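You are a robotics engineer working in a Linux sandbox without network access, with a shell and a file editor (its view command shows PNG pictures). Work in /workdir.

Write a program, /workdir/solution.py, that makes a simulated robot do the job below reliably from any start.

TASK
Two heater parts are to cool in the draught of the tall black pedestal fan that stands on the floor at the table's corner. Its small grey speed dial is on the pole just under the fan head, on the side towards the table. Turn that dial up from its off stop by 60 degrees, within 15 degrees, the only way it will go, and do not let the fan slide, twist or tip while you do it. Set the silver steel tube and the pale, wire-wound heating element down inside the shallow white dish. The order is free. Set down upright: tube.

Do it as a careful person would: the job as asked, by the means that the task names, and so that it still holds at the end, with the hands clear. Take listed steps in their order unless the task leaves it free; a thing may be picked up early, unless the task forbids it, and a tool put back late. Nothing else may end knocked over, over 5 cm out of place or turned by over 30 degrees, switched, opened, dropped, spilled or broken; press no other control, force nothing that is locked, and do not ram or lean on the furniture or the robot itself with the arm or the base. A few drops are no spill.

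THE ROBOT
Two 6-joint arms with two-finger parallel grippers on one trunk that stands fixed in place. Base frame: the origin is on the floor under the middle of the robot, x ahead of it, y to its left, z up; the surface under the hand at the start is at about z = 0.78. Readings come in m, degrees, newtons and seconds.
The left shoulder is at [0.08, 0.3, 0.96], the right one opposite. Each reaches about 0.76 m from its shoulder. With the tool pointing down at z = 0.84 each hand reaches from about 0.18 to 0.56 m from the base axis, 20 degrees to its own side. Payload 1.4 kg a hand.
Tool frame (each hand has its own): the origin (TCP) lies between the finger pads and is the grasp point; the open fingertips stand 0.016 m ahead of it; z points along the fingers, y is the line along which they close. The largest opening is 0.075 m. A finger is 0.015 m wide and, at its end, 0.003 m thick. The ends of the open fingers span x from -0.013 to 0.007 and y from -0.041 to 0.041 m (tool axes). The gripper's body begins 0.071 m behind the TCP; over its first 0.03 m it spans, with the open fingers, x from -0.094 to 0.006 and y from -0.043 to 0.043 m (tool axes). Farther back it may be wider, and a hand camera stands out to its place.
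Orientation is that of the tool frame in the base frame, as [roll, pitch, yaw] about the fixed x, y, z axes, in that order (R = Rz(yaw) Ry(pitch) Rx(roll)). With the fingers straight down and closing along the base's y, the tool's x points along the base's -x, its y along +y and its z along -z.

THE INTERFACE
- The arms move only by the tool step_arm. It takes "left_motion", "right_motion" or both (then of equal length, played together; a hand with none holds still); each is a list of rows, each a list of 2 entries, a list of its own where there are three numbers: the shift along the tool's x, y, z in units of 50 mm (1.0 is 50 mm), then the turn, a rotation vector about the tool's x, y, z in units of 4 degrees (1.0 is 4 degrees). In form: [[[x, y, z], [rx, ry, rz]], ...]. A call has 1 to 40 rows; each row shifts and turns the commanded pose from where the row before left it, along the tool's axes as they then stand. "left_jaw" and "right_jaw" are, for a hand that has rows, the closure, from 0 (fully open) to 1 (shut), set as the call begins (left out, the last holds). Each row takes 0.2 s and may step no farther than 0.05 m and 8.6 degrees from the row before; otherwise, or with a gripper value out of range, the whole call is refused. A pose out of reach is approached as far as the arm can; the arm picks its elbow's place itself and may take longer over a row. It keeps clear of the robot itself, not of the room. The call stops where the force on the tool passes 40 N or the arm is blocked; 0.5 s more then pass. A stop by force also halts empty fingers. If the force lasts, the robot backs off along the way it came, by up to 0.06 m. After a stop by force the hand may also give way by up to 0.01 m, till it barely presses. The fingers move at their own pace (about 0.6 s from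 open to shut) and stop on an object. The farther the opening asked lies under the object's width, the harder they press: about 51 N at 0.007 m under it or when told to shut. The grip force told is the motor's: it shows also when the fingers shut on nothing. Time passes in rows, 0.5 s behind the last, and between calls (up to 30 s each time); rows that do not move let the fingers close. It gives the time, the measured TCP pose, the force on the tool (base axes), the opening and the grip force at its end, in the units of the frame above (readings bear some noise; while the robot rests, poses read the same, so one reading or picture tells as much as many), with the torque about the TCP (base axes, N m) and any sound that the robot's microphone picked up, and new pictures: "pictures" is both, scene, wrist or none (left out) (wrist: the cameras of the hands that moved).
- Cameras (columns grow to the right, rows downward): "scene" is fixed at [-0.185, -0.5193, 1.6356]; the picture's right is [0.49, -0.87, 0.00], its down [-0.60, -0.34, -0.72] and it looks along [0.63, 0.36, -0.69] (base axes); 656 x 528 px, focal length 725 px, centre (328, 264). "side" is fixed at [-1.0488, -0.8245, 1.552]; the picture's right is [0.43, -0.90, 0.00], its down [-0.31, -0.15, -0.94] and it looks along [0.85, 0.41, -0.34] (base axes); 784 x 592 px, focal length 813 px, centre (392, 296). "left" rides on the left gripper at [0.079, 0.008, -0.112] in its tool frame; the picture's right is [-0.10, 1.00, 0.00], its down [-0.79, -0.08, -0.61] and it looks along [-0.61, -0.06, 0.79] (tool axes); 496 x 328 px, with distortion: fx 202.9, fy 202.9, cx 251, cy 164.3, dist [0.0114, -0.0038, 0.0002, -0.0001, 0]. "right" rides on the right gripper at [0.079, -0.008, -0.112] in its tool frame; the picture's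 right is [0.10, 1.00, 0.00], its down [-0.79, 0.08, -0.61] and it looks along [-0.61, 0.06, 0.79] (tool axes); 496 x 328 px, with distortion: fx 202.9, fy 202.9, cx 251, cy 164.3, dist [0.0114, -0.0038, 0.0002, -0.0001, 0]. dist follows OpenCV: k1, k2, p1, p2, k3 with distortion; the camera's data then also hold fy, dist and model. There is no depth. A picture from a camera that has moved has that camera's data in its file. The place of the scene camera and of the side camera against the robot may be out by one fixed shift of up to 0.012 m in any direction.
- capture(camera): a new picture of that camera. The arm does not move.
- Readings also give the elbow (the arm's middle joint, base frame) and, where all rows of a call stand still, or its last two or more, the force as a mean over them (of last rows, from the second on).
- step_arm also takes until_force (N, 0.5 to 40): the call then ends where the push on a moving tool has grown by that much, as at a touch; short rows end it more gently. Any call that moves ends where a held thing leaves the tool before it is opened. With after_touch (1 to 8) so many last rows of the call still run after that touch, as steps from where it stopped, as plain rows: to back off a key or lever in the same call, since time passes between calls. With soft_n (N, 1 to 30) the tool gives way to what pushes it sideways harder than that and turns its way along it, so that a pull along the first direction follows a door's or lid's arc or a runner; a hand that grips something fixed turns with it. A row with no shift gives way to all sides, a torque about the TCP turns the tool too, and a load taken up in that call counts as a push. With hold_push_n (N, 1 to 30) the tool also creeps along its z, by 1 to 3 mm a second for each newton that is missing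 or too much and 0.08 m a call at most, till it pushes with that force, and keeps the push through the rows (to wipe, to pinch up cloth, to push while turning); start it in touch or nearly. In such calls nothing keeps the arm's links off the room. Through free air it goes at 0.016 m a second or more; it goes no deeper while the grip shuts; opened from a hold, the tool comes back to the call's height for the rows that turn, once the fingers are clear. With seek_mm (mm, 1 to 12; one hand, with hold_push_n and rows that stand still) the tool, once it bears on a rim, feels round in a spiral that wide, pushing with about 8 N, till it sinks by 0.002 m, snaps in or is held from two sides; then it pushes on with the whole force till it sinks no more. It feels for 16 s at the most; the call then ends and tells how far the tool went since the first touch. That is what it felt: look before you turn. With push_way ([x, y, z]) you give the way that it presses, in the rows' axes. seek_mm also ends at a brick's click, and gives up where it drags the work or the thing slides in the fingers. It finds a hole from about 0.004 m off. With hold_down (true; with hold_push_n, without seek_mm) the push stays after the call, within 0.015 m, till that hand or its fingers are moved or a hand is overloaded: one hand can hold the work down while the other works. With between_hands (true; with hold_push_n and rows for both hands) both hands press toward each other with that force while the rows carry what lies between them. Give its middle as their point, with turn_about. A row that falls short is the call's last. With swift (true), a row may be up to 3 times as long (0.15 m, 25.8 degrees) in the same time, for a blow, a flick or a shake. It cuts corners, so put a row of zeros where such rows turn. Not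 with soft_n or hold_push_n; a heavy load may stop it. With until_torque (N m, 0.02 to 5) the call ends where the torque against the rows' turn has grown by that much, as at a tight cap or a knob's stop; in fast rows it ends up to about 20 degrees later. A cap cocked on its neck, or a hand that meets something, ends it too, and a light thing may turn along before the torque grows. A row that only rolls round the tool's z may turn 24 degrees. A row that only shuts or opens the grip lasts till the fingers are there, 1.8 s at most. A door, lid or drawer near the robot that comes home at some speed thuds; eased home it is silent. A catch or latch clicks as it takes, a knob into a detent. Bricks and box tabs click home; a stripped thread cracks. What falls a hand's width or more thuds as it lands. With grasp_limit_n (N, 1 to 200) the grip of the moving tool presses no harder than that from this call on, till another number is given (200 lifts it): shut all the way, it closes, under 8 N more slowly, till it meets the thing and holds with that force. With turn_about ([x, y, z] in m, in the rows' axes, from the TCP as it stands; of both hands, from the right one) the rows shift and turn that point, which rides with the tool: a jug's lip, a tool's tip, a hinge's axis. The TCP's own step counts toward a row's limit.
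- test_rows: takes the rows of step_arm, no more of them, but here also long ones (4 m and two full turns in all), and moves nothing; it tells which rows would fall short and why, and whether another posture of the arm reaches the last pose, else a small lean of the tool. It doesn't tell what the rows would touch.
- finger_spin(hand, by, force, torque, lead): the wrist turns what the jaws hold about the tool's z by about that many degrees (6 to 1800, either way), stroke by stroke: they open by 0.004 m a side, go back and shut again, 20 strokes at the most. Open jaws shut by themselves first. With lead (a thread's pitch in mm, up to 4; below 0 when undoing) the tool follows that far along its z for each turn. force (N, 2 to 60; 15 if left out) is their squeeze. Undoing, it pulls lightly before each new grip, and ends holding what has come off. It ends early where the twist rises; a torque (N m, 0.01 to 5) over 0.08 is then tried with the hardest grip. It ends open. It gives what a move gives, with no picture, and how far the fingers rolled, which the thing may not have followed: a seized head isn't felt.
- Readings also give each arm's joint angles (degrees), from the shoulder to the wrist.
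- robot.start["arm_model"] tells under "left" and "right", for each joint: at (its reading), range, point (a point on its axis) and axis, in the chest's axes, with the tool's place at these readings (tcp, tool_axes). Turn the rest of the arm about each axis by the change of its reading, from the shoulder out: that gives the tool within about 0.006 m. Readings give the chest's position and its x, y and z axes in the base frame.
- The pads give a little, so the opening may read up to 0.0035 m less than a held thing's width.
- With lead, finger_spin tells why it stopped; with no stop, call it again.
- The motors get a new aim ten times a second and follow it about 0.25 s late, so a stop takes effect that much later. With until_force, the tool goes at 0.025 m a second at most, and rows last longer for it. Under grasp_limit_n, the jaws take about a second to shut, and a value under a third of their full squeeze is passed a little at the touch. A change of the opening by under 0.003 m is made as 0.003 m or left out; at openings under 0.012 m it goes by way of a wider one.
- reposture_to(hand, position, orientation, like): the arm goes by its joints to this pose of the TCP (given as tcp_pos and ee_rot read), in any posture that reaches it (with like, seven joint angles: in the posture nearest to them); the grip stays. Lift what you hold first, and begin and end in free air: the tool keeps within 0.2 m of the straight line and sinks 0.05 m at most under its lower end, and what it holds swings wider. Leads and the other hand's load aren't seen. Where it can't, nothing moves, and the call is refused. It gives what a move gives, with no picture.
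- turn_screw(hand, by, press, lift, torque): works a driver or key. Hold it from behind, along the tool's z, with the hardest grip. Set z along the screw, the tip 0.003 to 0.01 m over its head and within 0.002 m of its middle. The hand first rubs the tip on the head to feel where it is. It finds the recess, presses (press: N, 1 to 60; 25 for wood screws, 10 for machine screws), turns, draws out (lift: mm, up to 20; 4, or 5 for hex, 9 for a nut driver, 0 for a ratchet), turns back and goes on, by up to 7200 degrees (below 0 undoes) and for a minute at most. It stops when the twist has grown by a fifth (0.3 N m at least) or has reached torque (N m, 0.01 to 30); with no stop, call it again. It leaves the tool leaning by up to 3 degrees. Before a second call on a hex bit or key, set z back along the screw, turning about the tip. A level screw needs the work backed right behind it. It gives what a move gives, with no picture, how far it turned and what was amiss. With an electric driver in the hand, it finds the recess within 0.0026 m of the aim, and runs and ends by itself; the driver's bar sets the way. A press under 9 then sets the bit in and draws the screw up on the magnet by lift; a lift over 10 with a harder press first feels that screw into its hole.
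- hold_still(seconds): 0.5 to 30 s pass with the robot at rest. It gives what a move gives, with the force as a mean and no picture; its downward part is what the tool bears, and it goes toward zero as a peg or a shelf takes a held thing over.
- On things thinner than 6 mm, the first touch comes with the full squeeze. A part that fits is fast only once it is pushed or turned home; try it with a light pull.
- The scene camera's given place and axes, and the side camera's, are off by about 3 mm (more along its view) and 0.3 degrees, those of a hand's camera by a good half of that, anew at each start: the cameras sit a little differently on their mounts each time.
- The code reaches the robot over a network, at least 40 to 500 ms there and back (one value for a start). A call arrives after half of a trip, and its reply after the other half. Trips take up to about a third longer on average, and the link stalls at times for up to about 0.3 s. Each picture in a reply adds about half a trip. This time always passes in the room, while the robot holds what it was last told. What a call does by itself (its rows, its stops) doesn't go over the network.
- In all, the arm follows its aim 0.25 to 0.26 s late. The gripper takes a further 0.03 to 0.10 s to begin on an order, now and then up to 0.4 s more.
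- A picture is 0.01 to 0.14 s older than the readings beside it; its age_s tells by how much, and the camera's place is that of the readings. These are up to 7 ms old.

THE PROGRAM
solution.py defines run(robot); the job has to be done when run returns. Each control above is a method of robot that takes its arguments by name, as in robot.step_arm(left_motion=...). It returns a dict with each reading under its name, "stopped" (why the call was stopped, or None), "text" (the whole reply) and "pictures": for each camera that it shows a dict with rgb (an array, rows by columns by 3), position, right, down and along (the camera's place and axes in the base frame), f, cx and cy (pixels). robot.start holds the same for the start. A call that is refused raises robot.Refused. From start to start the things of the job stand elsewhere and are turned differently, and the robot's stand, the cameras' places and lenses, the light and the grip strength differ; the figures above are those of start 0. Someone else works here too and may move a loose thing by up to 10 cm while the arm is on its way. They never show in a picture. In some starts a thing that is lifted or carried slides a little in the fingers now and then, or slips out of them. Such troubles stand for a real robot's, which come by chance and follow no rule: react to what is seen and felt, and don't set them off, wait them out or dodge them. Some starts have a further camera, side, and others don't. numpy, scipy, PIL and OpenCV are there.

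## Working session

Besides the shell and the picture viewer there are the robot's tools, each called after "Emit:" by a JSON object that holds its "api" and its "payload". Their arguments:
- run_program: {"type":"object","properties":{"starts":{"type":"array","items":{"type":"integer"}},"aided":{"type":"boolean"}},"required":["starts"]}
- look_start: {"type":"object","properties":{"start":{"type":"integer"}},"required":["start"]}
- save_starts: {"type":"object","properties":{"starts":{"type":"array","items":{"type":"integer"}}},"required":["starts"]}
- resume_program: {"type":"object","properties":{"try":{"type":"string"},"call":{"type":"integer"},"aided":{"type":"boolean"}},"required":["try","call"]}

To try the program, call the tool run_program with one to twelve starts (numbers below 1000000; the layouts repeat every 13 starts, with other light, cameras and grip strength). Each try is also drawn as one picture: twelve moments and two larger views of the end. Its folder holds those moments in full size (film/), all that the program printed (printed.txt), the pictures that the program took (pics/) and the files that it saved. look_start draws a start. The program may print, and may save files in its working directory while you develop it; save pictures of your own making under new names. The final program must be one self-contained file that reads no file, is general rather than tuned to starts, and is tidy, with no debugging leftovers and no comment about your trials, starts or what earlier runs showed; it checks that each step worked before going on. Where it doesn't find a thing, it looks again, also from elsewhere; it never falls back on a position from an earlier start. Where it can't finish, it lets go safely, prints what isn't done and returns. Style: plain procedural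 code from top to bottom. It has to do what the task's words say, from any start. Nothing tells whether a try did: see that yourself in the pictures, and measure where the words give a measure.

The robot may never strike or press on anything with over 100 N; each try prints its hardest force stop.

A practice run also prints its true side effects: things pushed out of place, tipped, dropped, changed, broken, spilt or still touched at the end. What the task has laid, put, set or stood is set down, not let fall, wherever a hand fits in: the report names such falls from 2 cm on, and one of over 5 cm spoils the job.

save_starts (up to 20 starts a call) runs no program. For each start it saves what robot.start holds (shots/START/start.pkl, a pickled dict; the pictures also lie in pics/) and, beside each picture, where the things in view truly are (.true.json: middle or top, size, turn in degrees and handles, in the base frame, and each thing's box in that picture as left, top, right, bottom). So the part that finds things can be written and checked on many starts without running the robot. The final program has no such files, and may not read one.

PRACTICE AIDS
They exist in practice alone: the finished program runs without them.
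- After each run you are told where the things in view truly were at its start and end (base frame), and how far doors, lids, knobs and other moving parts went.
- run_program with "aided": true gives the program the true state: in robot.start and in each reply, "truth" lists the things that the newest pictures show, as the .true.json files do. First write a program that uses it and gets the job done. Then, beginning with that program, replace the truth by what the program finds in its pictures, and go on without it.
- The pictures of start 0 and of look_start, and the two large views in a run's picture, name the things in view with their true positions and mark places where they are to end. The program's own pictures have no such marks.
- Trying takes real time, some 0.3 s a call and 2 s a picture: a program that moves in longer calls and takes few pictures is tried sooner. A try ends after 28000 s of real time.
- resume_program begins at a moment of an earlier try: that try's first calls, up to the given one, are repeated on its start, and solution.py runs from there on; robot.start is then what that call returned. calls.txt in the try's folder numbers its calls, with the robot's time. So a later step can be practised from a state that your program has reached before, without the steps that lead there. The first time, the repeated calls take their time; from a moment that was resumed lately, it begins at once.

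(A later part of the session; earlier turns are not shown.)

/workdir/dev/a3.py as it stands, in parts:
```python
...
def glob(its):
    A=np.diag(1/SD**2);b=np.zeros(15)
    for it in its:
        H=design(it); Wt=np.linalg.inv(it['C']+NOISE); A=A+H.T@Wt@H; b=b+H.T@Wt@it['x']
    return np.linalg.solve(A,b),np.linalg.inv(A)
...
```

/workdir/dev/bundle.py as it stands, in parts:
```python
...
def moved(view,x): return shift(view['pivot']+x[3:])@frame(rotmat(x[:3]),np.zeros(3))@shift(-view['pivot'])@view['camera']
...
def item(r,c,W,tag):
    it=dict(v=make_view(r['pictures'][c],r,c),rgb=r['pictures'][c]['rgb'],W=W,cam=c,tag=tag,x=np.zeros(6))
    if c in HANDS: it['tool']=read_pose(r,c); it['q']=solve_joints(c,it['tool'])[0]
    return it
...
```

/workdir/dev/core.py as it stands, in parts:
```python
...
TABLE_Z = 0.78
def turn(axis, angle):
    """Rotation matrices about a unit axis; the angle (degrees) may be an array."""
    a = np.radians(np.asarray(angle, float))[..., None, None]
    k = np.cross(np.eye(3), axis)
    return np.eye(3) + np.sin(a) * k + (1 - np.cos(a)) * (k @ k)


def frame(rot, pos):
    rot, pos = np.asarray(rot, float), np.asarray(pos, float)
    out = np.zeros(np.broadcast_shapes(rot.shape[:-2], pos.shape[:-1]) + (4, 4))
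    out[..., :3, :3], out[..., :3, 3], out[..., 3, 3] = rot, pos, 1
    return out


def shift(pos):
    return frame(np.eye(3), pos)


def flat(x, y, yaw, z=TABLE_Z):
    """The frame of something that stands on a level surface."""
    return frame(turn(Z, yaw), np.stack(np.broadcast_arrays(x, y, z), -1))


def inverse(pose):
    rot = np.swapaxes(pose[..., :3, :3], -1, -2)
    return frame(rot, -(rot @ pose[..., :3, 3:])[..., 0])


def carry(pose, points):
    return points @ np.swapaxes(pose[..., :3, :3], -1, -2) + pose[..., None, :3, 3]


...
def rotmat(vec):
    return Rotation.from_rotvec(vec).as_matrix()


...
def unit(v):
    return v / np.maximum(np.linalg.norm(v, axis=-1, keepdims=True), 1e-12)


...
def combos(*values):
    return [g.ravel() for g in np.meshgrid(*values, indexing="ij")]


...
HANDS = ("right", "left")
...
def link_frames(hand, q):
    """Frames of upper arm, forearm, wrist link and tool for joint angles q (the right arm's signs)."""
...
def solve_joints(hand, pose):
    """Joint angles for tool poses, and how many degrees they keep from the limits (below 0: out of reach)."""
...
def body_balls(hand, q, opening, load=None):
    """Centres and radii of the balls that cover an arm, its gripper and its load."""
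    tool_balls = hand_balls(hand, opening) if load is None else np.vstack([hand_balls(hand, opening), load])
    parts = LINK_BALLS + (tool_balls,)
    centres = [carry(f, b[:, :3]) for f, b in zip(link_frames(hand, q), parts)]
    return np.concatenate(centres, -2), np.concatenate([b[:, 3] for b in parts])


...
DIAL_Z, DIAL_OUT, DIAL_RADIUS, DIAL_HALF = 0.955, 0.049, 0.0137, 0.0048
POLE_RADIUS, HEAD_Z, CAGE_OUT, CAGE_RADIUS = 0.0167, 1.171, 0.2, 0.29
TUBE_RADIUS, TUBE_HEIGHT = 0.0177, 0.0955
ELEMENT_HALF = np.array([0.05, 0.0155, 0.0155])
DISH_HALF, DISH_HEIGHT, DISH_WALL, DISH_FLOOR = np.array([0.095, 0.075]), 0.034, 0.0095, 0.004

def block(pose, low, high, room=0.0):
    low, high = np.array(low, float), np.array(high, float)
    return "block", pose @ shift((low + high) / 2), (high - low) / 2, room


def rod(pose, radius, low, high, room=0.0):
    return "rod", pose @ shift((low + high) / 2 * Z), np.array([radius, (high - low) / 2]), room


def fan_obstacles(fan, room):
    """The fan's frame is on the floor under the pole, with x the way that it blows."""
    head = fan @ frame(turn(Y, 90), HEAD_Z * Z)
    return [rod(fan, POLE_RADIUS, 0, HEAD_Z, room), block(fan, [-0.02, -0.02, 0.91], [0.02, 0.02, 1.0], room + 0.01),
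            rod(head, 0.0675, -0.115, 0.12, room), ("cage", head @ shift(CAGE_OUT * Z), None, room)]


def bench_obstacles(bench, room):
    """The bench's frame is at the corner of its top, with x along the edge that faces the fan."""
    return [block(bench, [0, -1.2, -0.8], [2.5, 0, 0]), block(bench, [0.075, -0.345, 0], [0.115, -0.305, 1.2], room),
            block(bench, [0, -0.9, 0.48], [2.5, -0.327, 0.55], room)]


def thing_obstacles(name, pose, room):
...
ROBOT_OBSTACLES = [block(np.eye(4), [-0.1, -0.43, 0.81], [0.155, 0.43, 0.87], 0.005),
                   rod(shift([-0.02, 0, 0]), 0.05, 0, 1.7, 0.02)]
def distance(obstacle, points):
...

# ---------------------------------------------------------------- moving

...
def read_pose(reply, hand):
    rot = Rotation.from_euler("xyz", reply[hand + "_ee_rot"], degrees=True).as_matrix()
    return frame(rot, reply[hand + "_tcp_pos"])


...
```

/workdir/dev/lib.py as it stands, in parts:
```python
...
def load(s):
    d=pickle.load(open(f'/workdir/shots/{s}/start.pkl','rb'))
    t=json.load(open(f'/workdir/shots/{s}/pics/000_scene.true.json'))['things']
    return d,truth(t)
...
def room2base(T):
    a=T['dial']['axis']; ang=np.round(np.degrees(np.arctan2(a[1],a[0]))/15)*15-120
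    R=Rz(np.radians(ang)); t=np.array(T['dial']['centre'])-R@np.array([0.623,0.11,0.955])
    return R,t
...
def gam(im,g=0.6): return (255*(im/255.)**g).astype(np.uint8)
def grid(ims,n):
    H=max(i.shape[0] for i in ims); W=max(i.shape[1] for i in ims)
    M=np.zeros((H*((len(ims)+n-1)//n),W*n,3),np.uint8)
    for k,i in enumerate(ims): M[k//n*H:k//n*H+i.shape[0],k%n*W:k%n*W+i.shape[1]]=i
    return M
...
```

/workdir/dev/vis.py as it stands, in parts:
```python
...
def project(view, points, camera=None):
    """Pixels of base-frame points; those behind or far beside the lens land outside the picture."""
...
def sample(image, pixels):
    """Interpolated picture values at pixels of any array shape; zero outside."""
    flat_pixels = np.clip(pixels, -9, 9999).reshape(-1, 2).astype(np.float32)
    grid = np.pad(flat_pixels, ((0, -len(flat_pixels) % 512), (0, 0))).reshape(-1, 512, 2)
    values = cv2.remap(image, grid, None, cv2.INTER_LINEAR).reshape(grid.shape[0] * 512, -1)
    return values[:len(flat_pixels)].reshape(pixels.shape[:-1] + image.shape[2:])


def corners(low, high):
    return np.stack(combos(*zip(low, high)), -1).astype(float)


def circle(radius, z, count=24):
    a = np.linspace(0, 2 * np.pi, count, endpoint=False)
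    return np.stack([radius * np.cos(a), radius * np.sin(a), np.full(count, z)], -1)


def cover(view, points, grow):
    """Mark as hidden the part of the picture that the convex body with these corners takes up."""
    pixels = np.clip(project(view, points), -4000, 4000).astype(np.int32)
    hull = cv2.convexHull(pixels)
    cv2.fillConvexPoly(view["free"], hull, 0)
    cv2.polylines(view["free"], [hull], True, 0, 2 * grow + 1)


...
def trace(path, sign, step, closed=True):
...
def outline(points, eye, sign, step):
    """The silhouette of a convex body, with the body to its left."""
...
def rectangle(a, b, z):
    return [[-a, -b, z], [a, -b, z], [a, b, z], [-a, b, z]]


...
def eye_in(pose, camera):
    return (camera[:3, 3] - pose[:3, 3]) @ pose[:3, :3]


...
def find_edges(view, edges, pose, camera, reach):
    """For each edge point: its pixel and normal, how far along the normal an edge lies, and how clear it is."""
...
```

```bash
cd /workdir/dev; cat > a10.py <<'E'
from bundle3 import *
D,items=pickle.load(open('bundle4.pkl','rb'))
# post position and size, dish foot
good=[it for it in items if it['sc']/it['ns']>0.75 and (it['cam'] not in HANDS or int(it['tag'][3:-1])<33)]
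def sc(name,model,reach=2):
    s=n=0
    for it in good:
        cam=moved(it['v'],it['x']); W=it['W'][name]; e=model(eye_in(W,cam))
        if not len(e): continue
        p,nn,o,w,seen=find_edges(it['v'],e,W,cam,reach); s+=(w*np.exp(-o**2)).sum(); n+=seen.sum()
    return s/n
def post(x,y,a,b):
    def m(eye):
        e=outline(corners([x-a,y-b,0.03],[x+a,y+b,0.4]),eye,0,0.03); return e[np.abs(e[:,5])>0.9]
    return m
from scipy.optimize import minimize
best=max(((sc('bench',post(x,y,0.02,0.02),4),x,y) for x in np.arange(0.08,0.12,0.005) for y in np.arange(-0.35,-0.315,0.005))); print(best)
r=minimize(lambda p:-sc('bench',post(*p)),[best[1],best[2],.02,.02],method='Nelder-Mead',options=dict(maxfev=120,initial_simplex=np.array([best[1],best[2],.02,.02])+np.vstack([np.zeros(4),np.eye(4)*0.002]))); print(r.x*1000,r.fun)
def foot(a,b,sign):
    def m(eye):
        e=trace(rectangle(a,b,0.0),sign,0.008); out=np.cross(e[:,3:6],Z); v=unit(eye-e[:,:3]); return e[(out*v).sum(1)>0.35]
    return m
for d in(-.008,-.006,-.004,-.002,0,.002,.004): print(d,[round(sc('dish',foot(.09+d,.07+d,s)),2) for s in(0,1,-1)])
for s in(0,1,-1):
    print(s,'tube',sc('tube',lambda eye:(lambda b:b[np.abs(b[:,5])>.9])(outline(np.vstack([circle(.0177,.006),circle(.0177,.09)]),eye,s,.004))),
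      'el',sc('element',lambda eye:(lambda b:b[np.abs(b[:,3])>.9])(outline(corners([-.0417,-.0142,.0013],[.0417,.0142,.0297]),eye,s,.004))),
      'plates',sc('element',lambda eye:(lambda b:b[np.abs(b[:,3])<.5])(outline(corners([-.05,-.0155,0],[.05,.0155,.031]),eye,s,.004))),
      'pole',sc('fan',lambda eye:(lambda b:b[np.abs(b[:,5])>.9])(outline(np.vstack([circle(.0167,.1),circle(.0167,.88)])+[.0072,0,0],eye,s,.02))),
      'base',sc('fan',lambda eye:trace(circle(.2,.017)+[.0072,0,0],s,.04)))
for y in np.arange(-0.40,-0.33,0.004): print(round(y,3),[round(sc('bench',lambda eye:trace([[0.15,y,0],[1.,y,0]],s,0.02,False)),2) for s in(0,1,-1)])
ims=[]
for t in ['40:9r','40:15r','40:25r','40:27r','48:3r','48:7r','48:17r','48:19r','48:21r','48:23r','48:25r','48:27r']:
    it=[i for i in items if i['tag']==t][0]; ims.append(cv2.resize(it['rgb'][:230,60:440,::-1],None,fx=1.3,fy=1.3,interpolation=cv2.INTER_CUBIC))
cv2.imwrite('../v/b1.png',grid(ims,4))
E
python a10.py
```

```text
(np.float64(0.3632244800334913), np.float64(0.10000000000000002), np.float64(-0.33499999999999996))
[ 100.07 -337.49   22.51   21.82] -0.6609506678031202
-0.008 [np.float64(0.25), np.float64(0.24), np.float64(0.02)]
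-0.006 [np.float64(0.2), np.float64(0.18), np.float64(0.03)]
-0.004 [np.float64(0.23), np.float64(0.22), np.float64(0.03)]
-0.002 [np.float64(0.54), np.float64(0.52), np.float64(0.02)]
0 [np.float64(0.5), np.float64(0.47), np.float64(0.04)]
0.002 [np.float64(0.2), np.float64(0.07), np.float64(0.16)]
0.004 [np.float64(0.32), np.float64(0.02), np.float64(0.31)]
0 tube 0.6935067695632382 el 0.7128455130879482 plates 0.5037302955900129 pole 0.8019192415571639 base 0.6015610387534287
1 tube 0.12062301586094946 el 0.3953952214592491 plates 0.45484740891422387 pole 0.013526650131340634 base 0.13717712189313674
-1 tube 0.5885295642779117 el 0.311582371789426 plates 0.052456139534186666 pole 0.7935121521021977 base 0.4634744255183677
-0.4 [np.float64(0.33), np.float64(0.29), np.float64(0.1)]
-0.396 [np.float64(0.33), np.float64(0.28), np.float64(0.09)]
-0.392 [np.float64(0.29), np.float64(0.26), np.float64(0.04)]
-0.388 [np.float64(0.12), np.float64(0.02), np.float64(0.13)]
-0.384 [np.float64(0.14), np.float64(0.02), np.float64(0.13)]
-0.38 [np.float64(0.28), np.float64(0.03), np.float64(0.26)]
-0.376 [np.float64(0.35), np.float64(0.05), np.float64(0.3)]
-0.372 [np.float64(0.47), np.float64(0.09), np.float64(0.4)]
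-0.368 [np.float64(0.55), np.float64(0.53), np.float64(0.05)]
-0.364 [np.float64(0.3), np.float64(0.3), np.float64(0.01)]
-0.36 [np.float64(0.21), np.float64(0.21), np.float64(0.01)]
-0.356 [np.float64(0.15), np.float64(0.15), np.float64(0.0)]
-0.352 [np.float64(0.14), np.float64(0.14), np.float64(0.0)]
-0.348 [np.float64(0.12), np.float64(0.11), np.float64(0.01)]
-0.344 [np.float64(0.09), np.float64(0.08), np.float64(0.01)]
-0.34 [np.float64(0.07), np.float64(0.05), np.float64(0.02)]
-0.336 [np.float64(0.07), np.float64(0.04), np.float64(0.03)]
-0.332 [np.float64(0.07), np.float64(0.04), np.float64(0.03)]
```

View /workdir/v/b1.png

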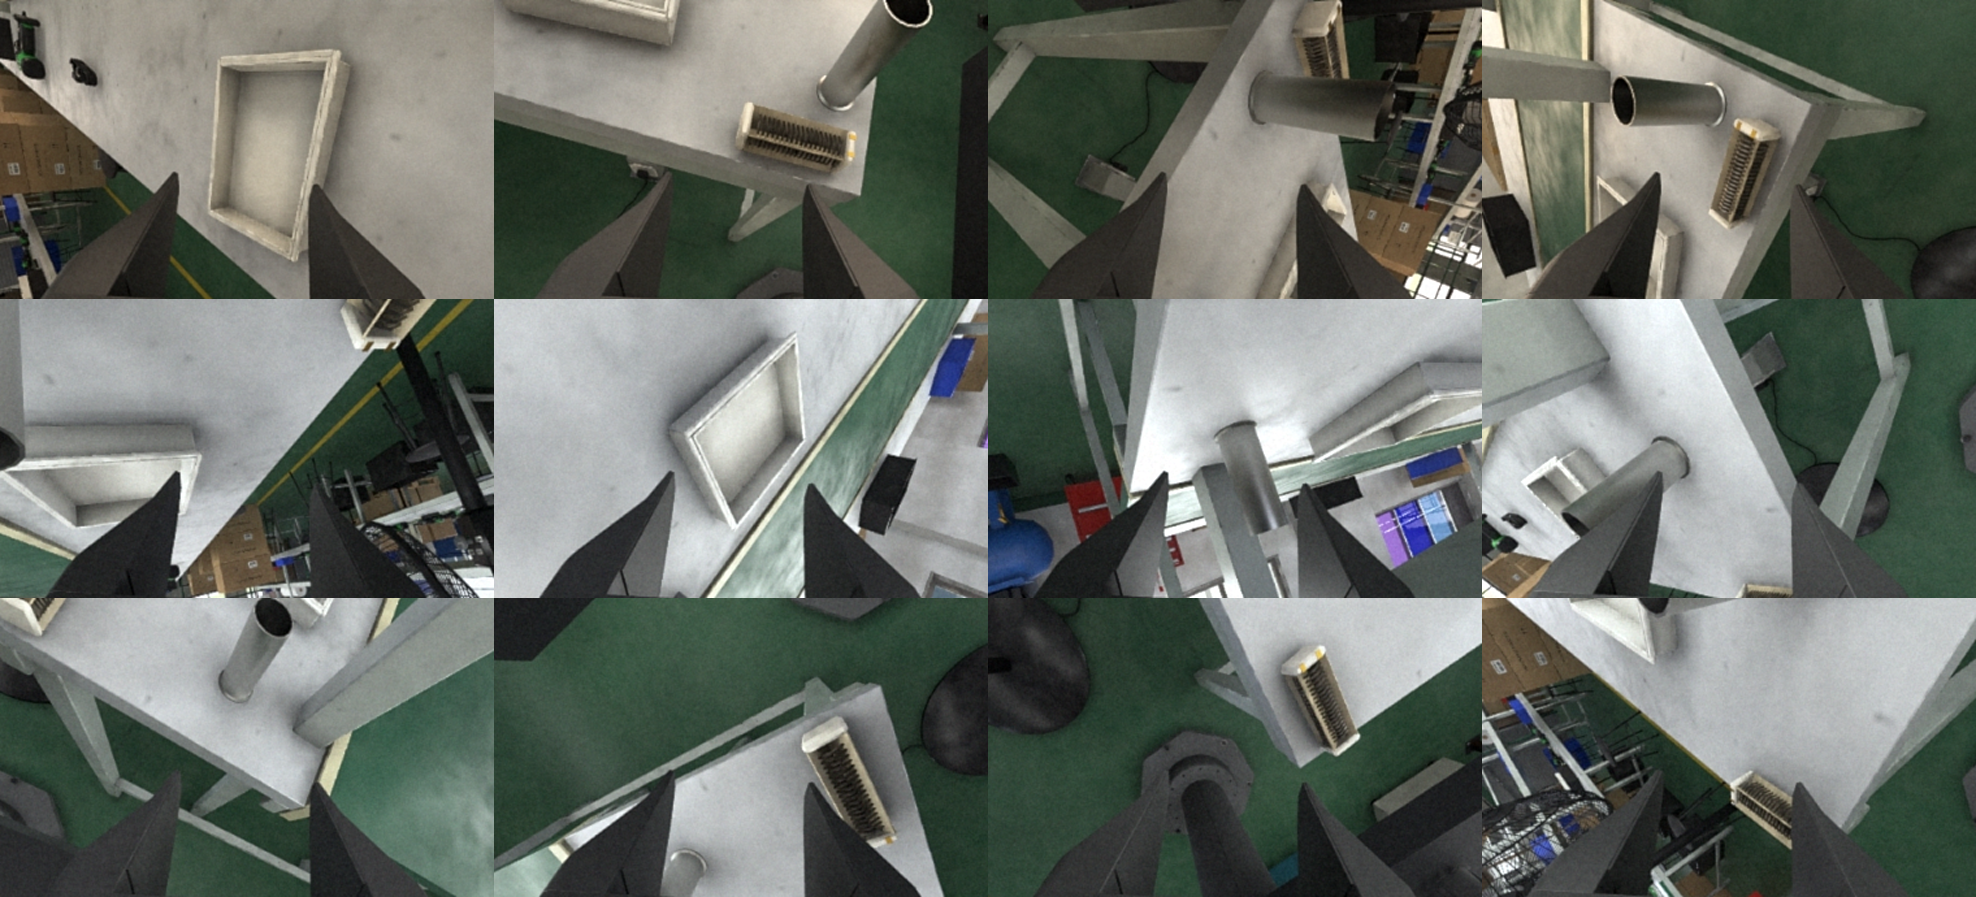

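```bash
cd /workdir/dev; cat > a11.py <<'E'
from bundle3 import *
D,items=pickle.load(open('bundle4.pkl','rb'))
ims=[]
for t in ['20:3r','20:8r','40:11r','40:15r','40:25r','40:27r','40:31r','48:23r','48:25r','48:29r','4scene','1scene']:
    it=[i for i in items if i['tag']==t][0]; cam=moved(it['v'],it['x']); W=it['W']['element']
    c=project(it['v'],carry(W,np.array([[0,0,0.015]])),cam)[0]; k=3500*np.linalg.norm(W[:3,3]-cam[:3,3])/it['v']['focal'][0]
    im=cv2.warpAffine(gam(it['rgb'][:,:,::-1],0.8),np.array([[k,0,250-k*c[0]],[0,k,250-k*c[1]]]),(500,500),flags=cv2.INTER_CUBIC)
    for p in project(it['v'],carry(W,corners([-.05,-.0155,0],[.05,.0155,.031])),cam): cv2.circle(im,((p-c)*k+250).round().astype(int).tolist(),2,(0,0,255),-1)
    p=project(it['v'],carry(W,np.array([[.06,0,.015]])),cam)[0]; cv2.circle(im,((p-c)*k+250).round().astype(int).tolist(),4,(255,0,0),-1)
    cv2.putText(im,t,(5,20),0,0.6,(0,255,255),2); ims.append(im)
cv2.imwrite('../v/b1.png',grid(ims,4))
E
python a11.py
```

```text
(no output)
```

View /workdir/v/b1.png

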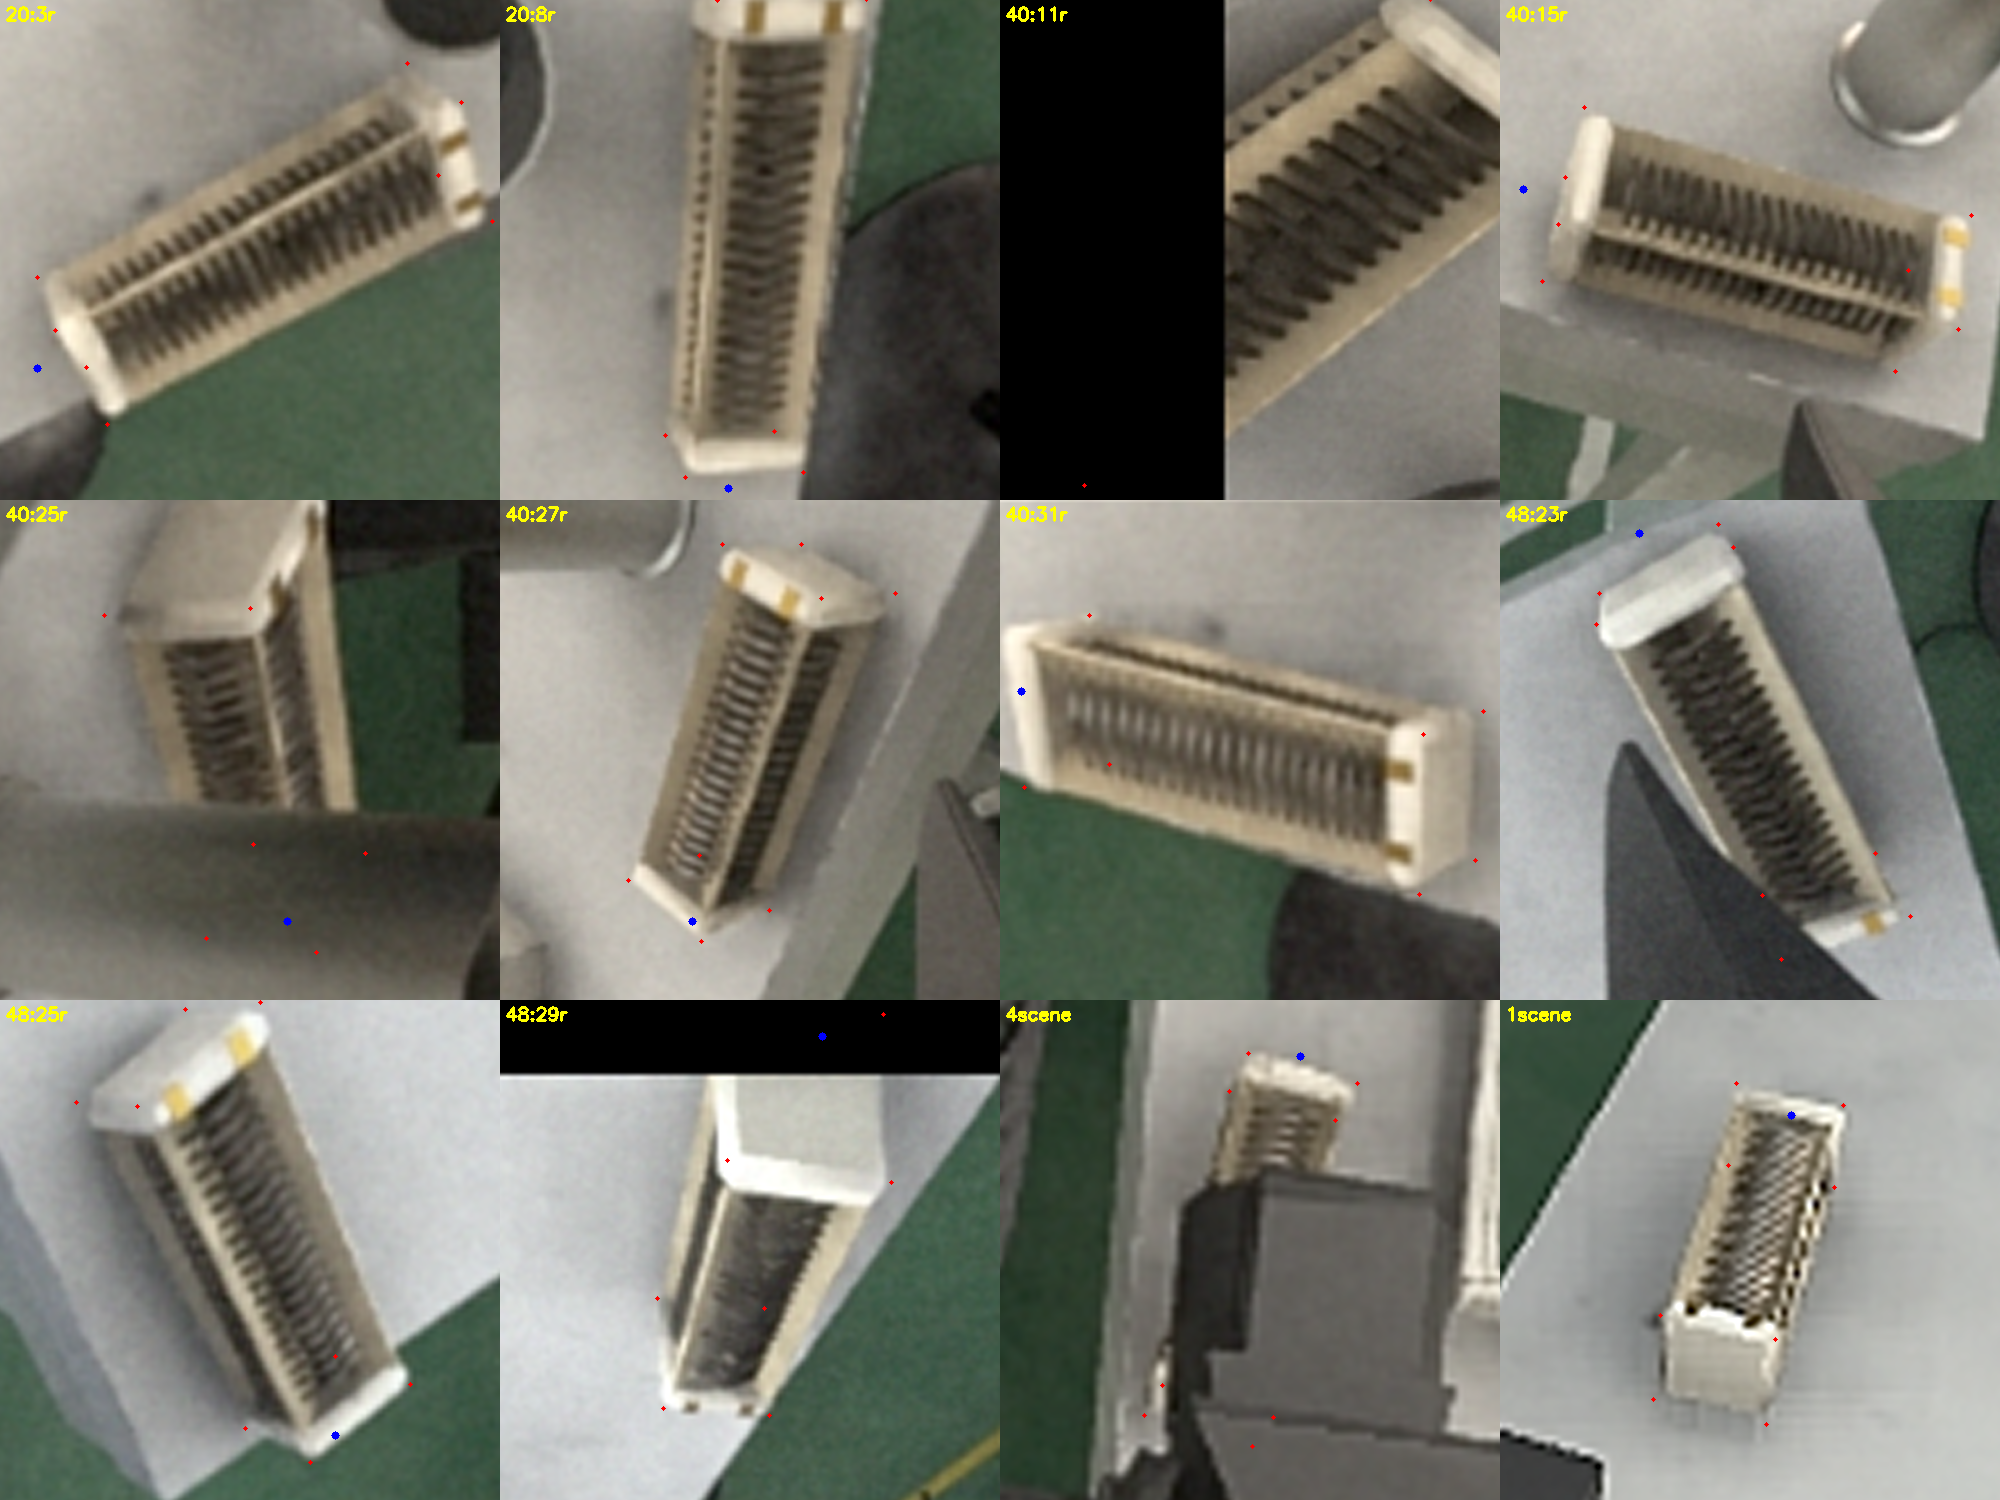

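```bash
mkdir -p /workdir/src; cd /workdir/src; python - <<'E'
s=open('../dev/core.py').read()
s=s[:s.index('# ---------------------------------------------------------------- moving')]
s=s.replace("block(bench, [0.075, -0.345, 0], [0.115, -0.305, 1.2], room)","block(bench, *POST, room)")
s=s.replace("DISH_HALF, DISH_HEIGHT, DISH_WALL, DISH_FLOOR =","BENCH_WIDTH, POST = 0.367, ([0.078, -0.36, 0], [0.122, -0.315, 1.2])\nDISH_HALF, DISH_HEIGHT, DISH_WALL, DISH_FLOOR =")
open('p1.py','w').write(s)
E
cat > p2.py <<'E'
# ---------------------------------------------------------------- what is believed
# One Gaussian holds the place (x, y, yaw) of each object, the pose error of each fixed camera, and for each arm its
# joint offsets, its joint slack, a shift of the whole arm, and the error of its camera's mount.

THINGS = ("dish", "tube", "element")
OBJECTS = ("fan", "bench") + THINGS
SIZES = {"right": 21, "left": 21, "scene": 6, "side": 6, **dict.fromkeys(OBJECTS, 3)}
SLOT = {name: np.arange(end - size, end) for (name, size), end in zip(SIZES.items(), np.cumsum(list(SIZES.values())))}
SLACK = np.array([0.2, 0.3, 0.35, 0.55, 0.45, 0.35])


def read_pose(reply, hand):
    rot = Rotation.from_euler("xyz", reply[hand + "_ee_rot"], degrees=True).as_matrix()
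    return frame(rot, reply[hand + "_tcp_pos"])


def first_belief(reply):
    """The arms read best where they start: there the shift of the whole arm cancels the joint offsets."""
    spread = np.eye(sum(SIZES.values()))
    for name in ("scene", "side"):
        spread[SLOT[name], SLOT[name]] = [0.005] * 3 + [0.006] * 3
    for hand in HANDS:
        slot = SLOT[hand]
        spread[slot, slot] = np.r_[0.8, 0.5, 0.6, 1.8, 2.8, 2.8, SLACK, [0.002] * 3, [0.003] * 3, [0.0015] * 3]
        q = solve_joints(hand, read_pose(reply, hand))[0]
        tips = link_frames(hand, q + np.vstack([np.zeros(6), np.eye(6)]))[3][:, :3, 3]
        spread[slot[12:15]] -= (tips[1:] - tips[0]).T @ spread[slot[:6]]
    return np.zeros(len(spread)), spread @ spread.T


def true_pose(state, hand, reading):
    """Where the tool really is when it reads as this pose."""
    error = state[..., SLOT[hand]]
    q = solve_joints(hand, reading)[0] + error[..., :6] + error[..., 6:12]
    return shift(error[..., 12:15]) @ link_frames(hand, q)[3]


def reading_joints(state, hand, pose):
    """What the joints read when the tool really is at this pose."""
    error = state[SLOT[hand]]
    return solve_joints(hand, shift(-error[12:15]) @ pose)[0] - error[:6] - error[6:12]


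def place_of(state, name):
    return flat(*np.moveaxis(state[..., SLOT[name]], -1, 0), z=0.0 if name == "fan" else TABLE_Z)


def camera_of(state, view):
    error = state[..., SLOT[view["name"]][-6:]]
    camera = view["camera"] @ frame(rotmat(error[..., :3]), error[..., 3:])
    if view["name"] not in HANDS:
        return camera
    return true_pose(state, view["name"], view["reading"]) @ inverse(view["reading"]) @ camera


def assume(belief, slot, mean, spread):
    """A belief in which these entries are started afresh."""
    state, cov = belief[0].copy(), belief[1].copy()
    state[slot], cov[slot], cov[:, slot] = mean, 0, 0
    cov[slot, slot] = np.square(spread)
    return state, cov


def loosen(belief, slot, keep, spread):
    """A belief in which these entries have wandered: they keep a share of their value and gain some doubt."""
    state, cov = belief[0].copy(), belief[1].copy()
    state[slot] *= keep
    cov[slot] *= keep
    cov[:, slot] *= keep
    cov[slot, slot] += np.square(spread)
    return state, cov


# ---------------------------------------------------------------- pictures


def project(view, camera, points):
    """Pixels of points; those behind or far beside the lens land outside the picture."""
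    p = carry(inverse(camera), points)
    xy = p[..., :2] / np.maximum(p[..., 2:], 0.005)
    r = np.minimum(xy[..., :1] ** 2 + xy[..., 1:] ** 2, 3)
    return xy * (1 + view["dist"][0] * r + view["dist"][1] * r * r) * view["focal"] + view["centre"]


def sample(image, pixels):
    """Interpolated picture values at pixels of any array shape; zero outside."""
    points = np.clip(pixels, -9, 9999).reshape(-1, 2).astype(np.float32)
    grid = np.pad(points, ((0, 512 - len(points) % 512), (0, 0))).reshape(-1, 512, 2)
    values = cv2.remap(image, grid, None, cv2.INTER_LINEAR).reshape(grid.shape[0] * 512, -1)
    return values[:len(points)].reshape(pixels.shape[:-1] + image.shape[2:])


def corners(low, high):
    return np.stack(combos(*zip(low, high)), -1).astype(float)


def cover(view, pose, points, grow=3):
    """Mark as hidden the part of the picture that the convex body with these corners takes up."""
    pixels = np.clip(project(view, view["camera"], carry(pose, points)), -4000, 4000)
    hull = cv2.convexHull(pixels.round().astype(np.int32))
    cv2.fillConvexPoly(view["free"], hull, 0)
    cv2.polylines(view["free"], [hull], True, 0, 2 * grow + 1)


def make_view(reply, name):
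    """A picture (as logarithms, so that light does not matter) with its camera, and with the robot masked out."""
    picture = reply["pictures"][name]
    rgb = picture["rgb"].astype(np.float32)
    axes = Rotation.from_matrix(np.array([picture[k] for k in ("right", "down", "along")]).T).as_matrix()
    view = {"name": name, "camera": frame(axes, picture["position"]), "dist": picture.get("dist", (0, 0)),
            "centre": np.array([picture["cx"], picture["cy"]]),
            "focal": np.array([picture["f"], picture.get("fy", picture["f"])]),
            "image": np.log(cv2.GaussianBlur(rgb, (0, 0), 0.6) + 10),
            "free": np.pad(np.ones(np.subtract(rgb.shape[:2], 4), np.float32), 2)}
    if name in HANDS:
        tool = view["reading"] = read_pose(reply, name)
        half = reply[name + "_width"] / 2
        finger = np.vstack([corners([-0.006, half, 0.015], [0.007, half + 0.003, 0.015]),
                            corners([-0.08, half, -0.075], [0.009, half + 0.022, -0.061])])
        for body in (finger, finger * [1, -1, 1], corners([-0.094, -0.046, -0.09], [0.009, 0.046, -0.061])):
            cover(view, tool, body)
        return view
    for hand in HANDS:
        centres, radii = body_balls(hand, solve_joints(hand, read_pose(reply, hand))[0], reply[hand + "_width"])
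        sizes = picture["f"] * (radii + 0.004) / np.maximum(carry(inverse(view["camera"]), centres)[:, 2], 0.1)
        for pixel, size in zip(np.clip(project(view, view["camera"], centres), -4000, 4000), sizes):
            cv2.circle(view["free"], pixel.astype(int).tolist(), int(size), 0, -1)
    return view


# ---------------------------------------------------------------- edge models
# A model gives, for an eye in the object's frame, one row for each point on an edge: its place, the edge's
# direction, and what lies to the left of it as the eye sees it (1: the brighter side, -1: the darker, 0: either).


def circle(radius, z, count=24):
    a = np.linspace(0, 2 * np.pi, count, endpoint=False)
    return np.stack([radius * np.cos(a), radius * np.sin(a), np.full(count, z)], -1)


def rectangle(a, b, z):
    return np.array([[-a, -b, z], [a, -b, z], [a, b, z], [-a, b, z]])


def lathe(*rings):
    return np.vstack([circle(radius, z) for radius, z in rings])


def facing(points, height):
    """Points turned from about z to about x, at this height."""
    return points[:, [2, 0, 1]] + height * Z


def trace(path, sign, step, closed=True):
    path = np.vstack([path, path[:1]] if closed else [path])
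    way = np.r_[0, np.cumsum(np.linalg.norm(np.diff(path, axis=0), axis=1))]
    count = max(int(round(way[-1] / step)), 1)
    marks = (np.arange(count) + 0.5) / count * way[-1]
    points = np.stack([np.interp(marks, way, c) for c in path.T], -1)
    return np.c_[points, unit(np.diff(path, axis=0))[np.searchsorted(way, marks) - 1], np.full(count, sign)]


def outline(points, eye, sign, step, along=None):
    """The silhouette of a convex body, with the body to its left; if an axis is given, only the parts along it."""
    ahead = unit(points.mean(0) - eye)
    right = unit(np.cross(ahead, [0.3, 0.2, 1]))
    rays = (points - eye) / np.maximum((points - eye) @ ahead, 0.005)[:, None]
    plane = np.stack([rays @ right, rays @ np.cross(right, ahead)], -1).astype(np.float32)
    edges = trace(points[cv2.convexHull(plane, returnPoints=False)[:, 0]], sign, step)
    return edges if along is None else edges[np.abs(edges[:, 3:6] @ along) > 0.9]


def fan_edges(eye):
    box = np.vstack([corners(-half, half) for half in [0.03, 0.03, 0.055] - 0.008 * (1 - np.eye(3))]) + DIAL_Z * Z
    motor = facing(lathe((0.055, -0.115), (0.0675, -0.071), (0.0675, 0.1), (0.052, 0.115)), HEAD_Z)
    edges = [outline(lathe((POLE_RADIUS, 0.1), (POLE_RADIUS, 0.88)), eye, -1, 0.025, Z),
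             outline(lathe((POLE_RADIUS, 1.02), (POLE_RADIUS, 1.07)), eye, -1, 0.012, Z),
             trace(circle(0.2, 0.017), 0, 0.045), outline(box, eye, -1, 0.007), outline(motor, eye, -1, 0.02)]
    sight = eye - [DIAL_OUT, 0, DIAL_Z]
    if np.linalg.norm(sight) < 0.35:
        rims = [(DIAL_RADIUS - inset, DIAL_OUT + s * (DIAL_HALF - 0.002 + inset)) for s in (-1, 1) for inset in (0, 0.002)]
        edges.append(outline(facing(lathe(*rims), DIAL_Z), eye, 0, 0.002))
        if unit(sight)[0] > 0.1:
            for centre in circle(0.0256, 0, 6)[:4]:
                edges.append(trace(facing(rectangle(0.0099, 0.0054, 0.0316) + centre, DIAL_Z), 1, 0.004))
    return np.vstack(edges)


def bench_edges(eye):
    rim = np.array([[0, -BENCH_WIDTH, 0], [0, 0, 0], [0.9, 0, 0]])
    post = corners(POST[0], POST[1]).clip(max=0.3)
    return np.vstack([trace(rim, -1, 0.015, False), outline(post, eye, 0, 0.04, Z)])


def dish_edges(eye):
    foot = trace(rectangle(*(DISH_HALF - 0.006), 0), 1, 0.016)
    foot = foot[(np.cross(foot[:, 3:6], Z) * unit(eye - foot[:, :3])).sum(1) > 0.35]
    return np.vstack([trace(rectangle(*DISH_HALF, DISH_HEIGHT), 1, 0.01),
                      trace(rectangle(*(DISH_HALF - DISH_WALL), DISH_HEIGHT), -1, 0.01), foot])


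def tube_edges(eye):
    body = outline(lathe((TUBE_RADIUS, 0.004), (TUBE_RADIUS, TUBE_HEIGHT)), eye, -1, 0.005)
    mouth = trace(circle(TUBE_RADIUS - 0.0016, TUBE_HEIGHT), -1, 0.004)
    return np.vstack([body[body[:, 2] < TUBE_HEIGHT - 0.003], mouth])


def element_edges(eye):
    middle = ELEMENT_HALF[2] * Z
    edges = [outline(corners([-0.042, -0.0142, -0.0142], [0.042, 0.0142, 0.0142]) + middle, eye, 0, 0.006, X)]
    for side in turn(X, [0, 90, 180, 270]):
        if unit(eye - middle) @ side[:, 2] > 0.55:
            coil = trace(rectangle(0.038, 0.009, 0.0095) @ side.T + middle, -1, 0.006)
            plates = trace(rectangle(0.0417, 0.012, 0.0155) @ side.T + middle, -1, 0.003)
            edges += [coil[np.abs(coil[:, 3]) > 0.9], plates[np.abs(plates[:, 3]) < 0.1]]
    return np.vstack(edges)


MODELS = {"fan": fan_edges, "bench": bench_edges, "dish": dish_edges, "tube": tube_edges, "element": element_edges}


# ---------------------------------------------------------------- fitting the models to pictures


def edge_pixels(view, eye, edges):
    """Where the edge points lie in the picture and the direction to their left; eye: the camera in their frame."""
    pixels = project(view, eye, edges[:, :3])
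    along = unit(project(view, eye, edges[:, :3] + 0.001 * edges[:, 3:6]) - pixels)
    return pixels, np.stack([along[..., 1], -along[..., 0]], -1)


def find_edges(view, eye, edges, reach):
    """For each edge point: its pixel and normal, how far along the normal an edge lies, and how clear that is."""
    pixels, normals = edge_pixels(view, eye, edges)
    marks = np.arange(-reach - 1.5, reach + 1.6, 0.5)
    line = pixels[:, None] + marks[:, None] * normals[:, None]
    beside = normals[:, None, ::-1] * [1, -1]
    colours = sum(sample(view["image"], line + k * beside) for k in (-1, 0, 1)) / 3
    step, sign = colours[:, 4:] - colours[:, :-4], edges[:, 6:]
    strength = np.where(sign == 0, np.sqrt((step ** 2).mean(-1)), step.mean(-1) * sign)
    strength *= sample(view["free"], line[:, 2:-2]) > 0.99
    marks, left, middle, right = marks[3:-3], strength[:, :-2], strength[:, 1:-1], strength[:, 2:]
    peaks = np.where((middle > left) & (middle >= right), np.tanh(middle / 0.12), 0)
    rows, best = np.arange(len(edges)), np.argmax(peaks * np.exp(-(marks / reach) ** 2), 1)
    a, b, c = left[rows, best], middle[rows, best], right[rows, best]
    offsets = marks[best] + 0.25 * (a - c) / np.minimum(a - 2 * b + c, -1e-9)
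    return pixels, normals, np.clip(offsets, -reach, reach), np.maximum(peaks[rows, best], 0)


def object_obstacles(state, name, room):
    pose = place_of(state, name)
    if name in THINGS:
        return thing_obstacles(name, pose, room)
    return fan_obstacles(pose, room) if name == "fan" else bench_obstacles(pose, room)


def visible_edges(state, view, name, known):
    """The edges of an object that are in the picture and hidden neither by the robot nor by a known object."""
    camera, pose = camera_of(state, view), place_of(state, name)
    edges = MODELS[name]((inverse(pose) @ camera)[:3, 3])
    edges = edges[sample(view["free"], project(view, camera, carry(pose, edges[:, :3]))) > 0.99]
    points = carry(pose, edges[:, :3])[:, None]
    rays = camera[:3, 3] - points
    steps = np.r_[np.arange(0.008, 0.1, 0.008), np.arange(0.1, 1.3, 0.025)][:, None]
    rays = points + unit(rays) * np.minimum(steps, np.linalg.norm(rays, axis=-1, keepdims=True))
    shades = ROBOT_OBSTACLES[:1] + [o for other in known for o in object_obstacles(state, other, -0.002)]
    if name == "fan":
        shades.append(rod(pose @ frame(turn(Y, 90), DIAL_Z * Z), DIAL_RADIUS - 0.002, DIAL_OUT - 0.003, DIAL_OUT + 0.003))
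    return edges[np.all([distance(o, rays).min(1) > -0.001 for o in shades], 0)]


def evidence_maps(view):
    """Half-size maps of how much an edge of each direction and kind stands out, for 5 tolerances."""
    image, maps = cv2.pyrDown(view["image"]), []
    gx, gy = cv2.Sobel(image, cv2.CV_32F, 1, 0) / 4, cv2.Sobel(image, cv2.CV_32F, 0, 1) / 4
    for a in np.arange(16) * np.pi / 8:
        across, along = gx * np.cos(a) + gy * np.sin(a), gy * np.cos(a) - gx * np.sin(a)
        skew = 2 * np.sqrt((along ** 2).mean(-1))
        maps.append([across.mean(-1) - skew, np.sqrt((across ** 2).mean(-1)) - skew])
    maps = np.tanh(np.maximum(np.array(maps, np.float32), 0) / 0.1).reshape((32,) + image.shape[:2])
    free = cv2.erode(view["free"], np.ones((3, 3)))[::2, ::2]
    levels = []
    for size in (1, 3, 5, 9, 15):
        kernel = cv2.getStructuringElement(cv2.MORPH_ELLIPSE, (size, size))
        spread = np.array([cv2.blur(cv2.dilate(m * free, kernel), (size, size)) for m in maps])
        spread = spread.reshape((16, 2) + free.shape)
        levels.append((100 * free * (spread - 0.7 * spread.mean(0) - 0.2)).astype(np.int8))
    return np.array(levels)


def match(view, name, eyes, metres, pixels, most=50):
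    """Scores for many poses of the camera in an object's frame, with a tolerance in metres plus pixels."""
    if "evidence" not in view:
        view["evidence"] = evidence_maps(view)
    height, width = view["evidence"].shape[-2:]
    scores, groups = np.zeros(len(eyes)), np.round(unit(eyes[:, :3, 3]) * 5) @ [1, 11, 121]
    for group in np.unique(groups):
        members = np.flatnonzero(groups == group)
        edges = MODELS[name](eyes[members, :3, 3].mean(0))
        edges = edges[::len(edges) // most + 1]
        spots, normals = edge_pixels(view, eyes[members], edges)
        ranges = np.linalg.norm(edges[:, :3] - eyes[members, None, :3, 3], axis=-1)
        level = np.searchsorted([1.5, 3, 6, 11], pixels + metres * view["focal"][0] / ranges)
        way = np.round(np.arctan2(normals[..., 1], normals[..., 0]) * 8 / np.pi).astype(int) + 8 * (edges[:, 6] < 0)
        u, v = np.moveaxis(np.clip(spots / 2 + 0.5, 0, [width - 1, height - 1]).astype(int), -1, 0)
        scores[members] = view["evidence"][level, way % 16, (edges[:, 6] == 0) * 1, v, u].mean(1) / 100
    return scores


def eyes_of(states, view, name):
    return inverse(place_of(states, name)) @ camera_of(states, view)


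def refine(belief, state, views, names, known, reaches=(6, 4, 3, 2, 2)):
    """Fit the edges from this state on. Returns the new belief, a score, and each object's (found, visible) edges."""
    mean, cov = belief
    prior, nudges = np.linalg.inv(cov), 0.01 * np.sqrt(np.diag(cov))
    for index, reach in enumerate(reaches):
        if index in (0, 2):
            parts = [(view, name, visible_edges(state, view, name, known)) for view in views for name in names]
        hessian, pull, tally = prior.copy(), prior @ (mean - state), {name: np.zeros(2) for name in names}
        for view, name, edges in parts:
            if len(edges) < 4:
                continue
            slot = np.r_[SLOT[view["name"]], SLOT[name]]
            pixels, normals, offsets, clear = find_edges(view, eyes_of(state, view, name), edges, reach)
            moved = project(view, eyes_of(state + np.diag(nudges)[slot], view, name), edges[:, :3])
            slopes = ((moved - pixels) * normals).sum(-1) / nudges[slot, None]
            weights = clear / (1 + (3 * offsets / reach) ** 2) * min(0.6, 40 / len(edges))
            hessian[np.ix_(slot, slot)] += slopes * weights @ slopes.T
            pull[slot] += slopes @ (weights * offsets)
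            tally[name] += (clear * np.exp(-(offsets / 1.5) ** 2)).sum(), len(edges)
        state = state + np.linalg.solve(hessian, pull)
    score = sum(found - 0.3 * visible for found, visible in tally.values()) - (state - mean) @ prior @ (state - mean)
    return (state, np.linalg.inv(hessian)), score, tally


def align(belief, views, names, known):
    """Search the likely states for the one that fits the pictures best, and refine it."""
    rng, (mean, cov) = np.random.default_rng(0), belief
    root, draws = np.linalg.cholesky(cov), np.zeros((1, len(mean)))
    for width, tolerance in ((1.1, 7), (0.4, 4), (0.2, 2)):
        draws = np.vstack([draws, np.repeat(draws, 600 // len(draws), 0) + width * rng.normal(size=(600, len(mean)))])
        states = mean + draws @ root.T
        scores = sum(match(view, name, eyes_of(states, view, name), 0, tolerance, 90) for view in views for name in names)
        draws = draws[np.argsort(-scores)[:20]]
    starts = [mean] + list(mean + draws[:2] @ root.T)
    return max((refine(belief, start, views, names, known) for start in starts), key=lambda fit: fit[1])


def search(belief, views, name, places, step, swing, count=4):
    """The best few distinct places (x, y, yaw) for an object, from a grid with these steps (m, degrees)."""
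    (state, cov), rng = belief, np.random.default_rng(0)
    doubts = [view["focal"][0] * (0.017 * np.sqrt(cov[np.ix_(*[SLOT[view["name"]][3:12]] * 2)].sum() / 3) if
              view["name"] in HANDS else 0.004) for view in views]

    def score(places, metres):
        states = np.tile(state[:1], (len(places), 1))
        poses = inverse(flat(*places.T, z=place_of(state, name)[2, 3]))
        return sum(match(view, name, poses @ camera_of(state, view), metres, doubt) for view, doubt in zip(views, doubts))

    scores, found = score(places, 0.6 * step), []
    for _ in range(3 * count):
        best = places[np.argmax(scores)]
        scores[np.linalg.norm(places[:, :2] - best[:2], axis=1) < 1.6 * step] -= 0.3 * scores.max()
        near = best + rng.uniform(-1, 1, (150, 3)) * [step, step, swing]
        near_scores = score(near, 0.15 * step)
        found.append((near_scores.max(), near[np.argmax(near_scores)]))
    return [place for _, place in sorted(found, key=lambda f: -f[0])[:count]]
E
cat > ../dev/build.py <<'E'
import glob
s='\n\n'.join(open(f).read().strip('\n')+'\n' for f in sorted(glob.glob('/workdir/src/p?.py')))
open('/workdir/dev/main.py','w').write(s)
E
cd ../dev; python build.py; cat > tv.py <<'E'
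import main
from main import *
from lib import truth, load, grid, gam, room2base
import pickle, time, sys
np.set_printoptions(precision=3,suppress=True,linewidth=220)
def truth_places(T):
    R,t=room2base(T); n=R@np.array([0.5,-0.8660254,0]); pole=np.array(T['dial']['centre'])-0.0455*n; c=R@[0.25,-0.2597,0]+t
    P={'fan':np.r_[pole[:2],np.degrees(np.arctan2(n[1],n[0]))],'bench':np.r_[c[:2],np.degrees(np.arctan2(R[1,0],R[0,0]))]}
    for k in THINGS:
        if k in T: P[k]=np.r_[T[k]['centre'][:2],T[k]['yaw']]
    return P
def err(name,a,b):
    per={'dish':180,'element':180,'tube':1e-9}.get(name,360)
    return np.r_[(a[:2]-b[:2])*1000,(a[2]-b[2]+per/2)%per-per/2]
def overlay(view,state,names,k=1,known=None):
    im=cv2.resize(gam(np.clip(np.exp(view['image'])-10,0,255)[:,:,::-1],0.7),None,fx=k,fy=k,interpolation=cv2.INTER_CUBIC)
    im[cv2.resize(view['free'],None,fx=k,fy=k)<0.5]//=2
    for n in names:
        e=visible_edges(state,view,n,known or names)
        if not len(e): continue
        p,nn,o,w=find_edges(view,eyes_of(state,view,n),e,2)
        for a,ww in zip(p,w*np.exp(-(o/1.5)**2)): cv2.circle(im,((a+0.5)*k-0.5).round().astype(int).tolist(),1,(0,255,0) if ww>0.4 else (0,0,255),-1 if k>1 else 1)
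    return im
E
cat > t1.py <<'E'
from tv import *
for s in map(int,sys.argv[1:]):
    d,T=load(s); P=truth_places(T); b=first_belief(d); views=[make_view(d,c) for c in d['pictures'] if c!='side']
    for name,g,step,sw in(('fan',(np.arange(0.25,0.95,0.025),np.arange(-0.8,0.8,0.025),np.arange(0,180,30)),0.025,20),('bench',(np.arange(-0.2,0.7,0.03),np.arange(-0.9,0.5,0.03),np.arange(-90,91,5)),0.03,4)):
        t=time.time(); c=search(b,views,name,np.stack(combos(*g),-1),step,sw)
        print(s,name,'%.1fs'%(time.time()-t),*[err(name,x,P[name]).round() for x in c])
E
python t1.py 0 1 2 3 4 5 6
```

```text
0 fan 1.4s [  18.   21. -168.] [  15.   22. -169.] [  16.   25. -166.] [  -7.   -5. -150.]
0 bench 2.0s [-45. 548.   0.] [401.   7.   1.] [387.   4.   1.] [242.   4.   1.]
1 fan 1.4s [   3.   14. -177.] [  1.  18. 179.] [  5.  15. 167.] [ 26.  32. 163.]
1 bench 2.1s [ -23. -338.   84.] [  11. -358.   87.] [ 6. 26. -4.] [  25. -363.   88.]
2 fan 1.3s [   3.   10. -180.] [   2.    6. -176.] [  -2.    4. -178.] [   5.   12. -178.]
2 bench 2.1s [0. 4. 1.] [485.  20.  -1.] [ -6. -15.   1.] [173. -10.   1.]
3 fan 1.3s [ -6.   7. 174.] [ -6.  12. 174.] [ -8.   6. 174.] [ -5.  11. 168.]
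3 bench 2.1s [-3. 14.  0.] [-13.   5.   0.] [ 1. 41. -8.] [ 7. 40. -7.]
4 fan 1.3s [  -2.    4. -178.] [   2.    6. -176.] [-14.  -7. 173.] [  -7.   -4. -178.]
4 bench 2.1s [ 144. -365.   -0.] [   6. -364.   -0.] [ 160. -360.   -0.] [ 225. -365.    0.]
5 fan 1.3s [  4. -11. 179.] [  8.  -6. 173.] [  7.  -8. 170.] [ -26.  -27. -166.]
5 bench 2.1s [-8. -5.  0.] [-2. -9.  0.] [-30. -15.   2.] [-16. -34.   4.]
6 fan 1.4s [  11.    8. -100.] [  1.  12. -99.] [  4.  11. -97.] [ -15.   13. -105.]
6 bench 2.1s [ 7.  7. -1.] [ 371. -365.    1.] [ 360. -369.    2.] [-13.  22.   0.]
```

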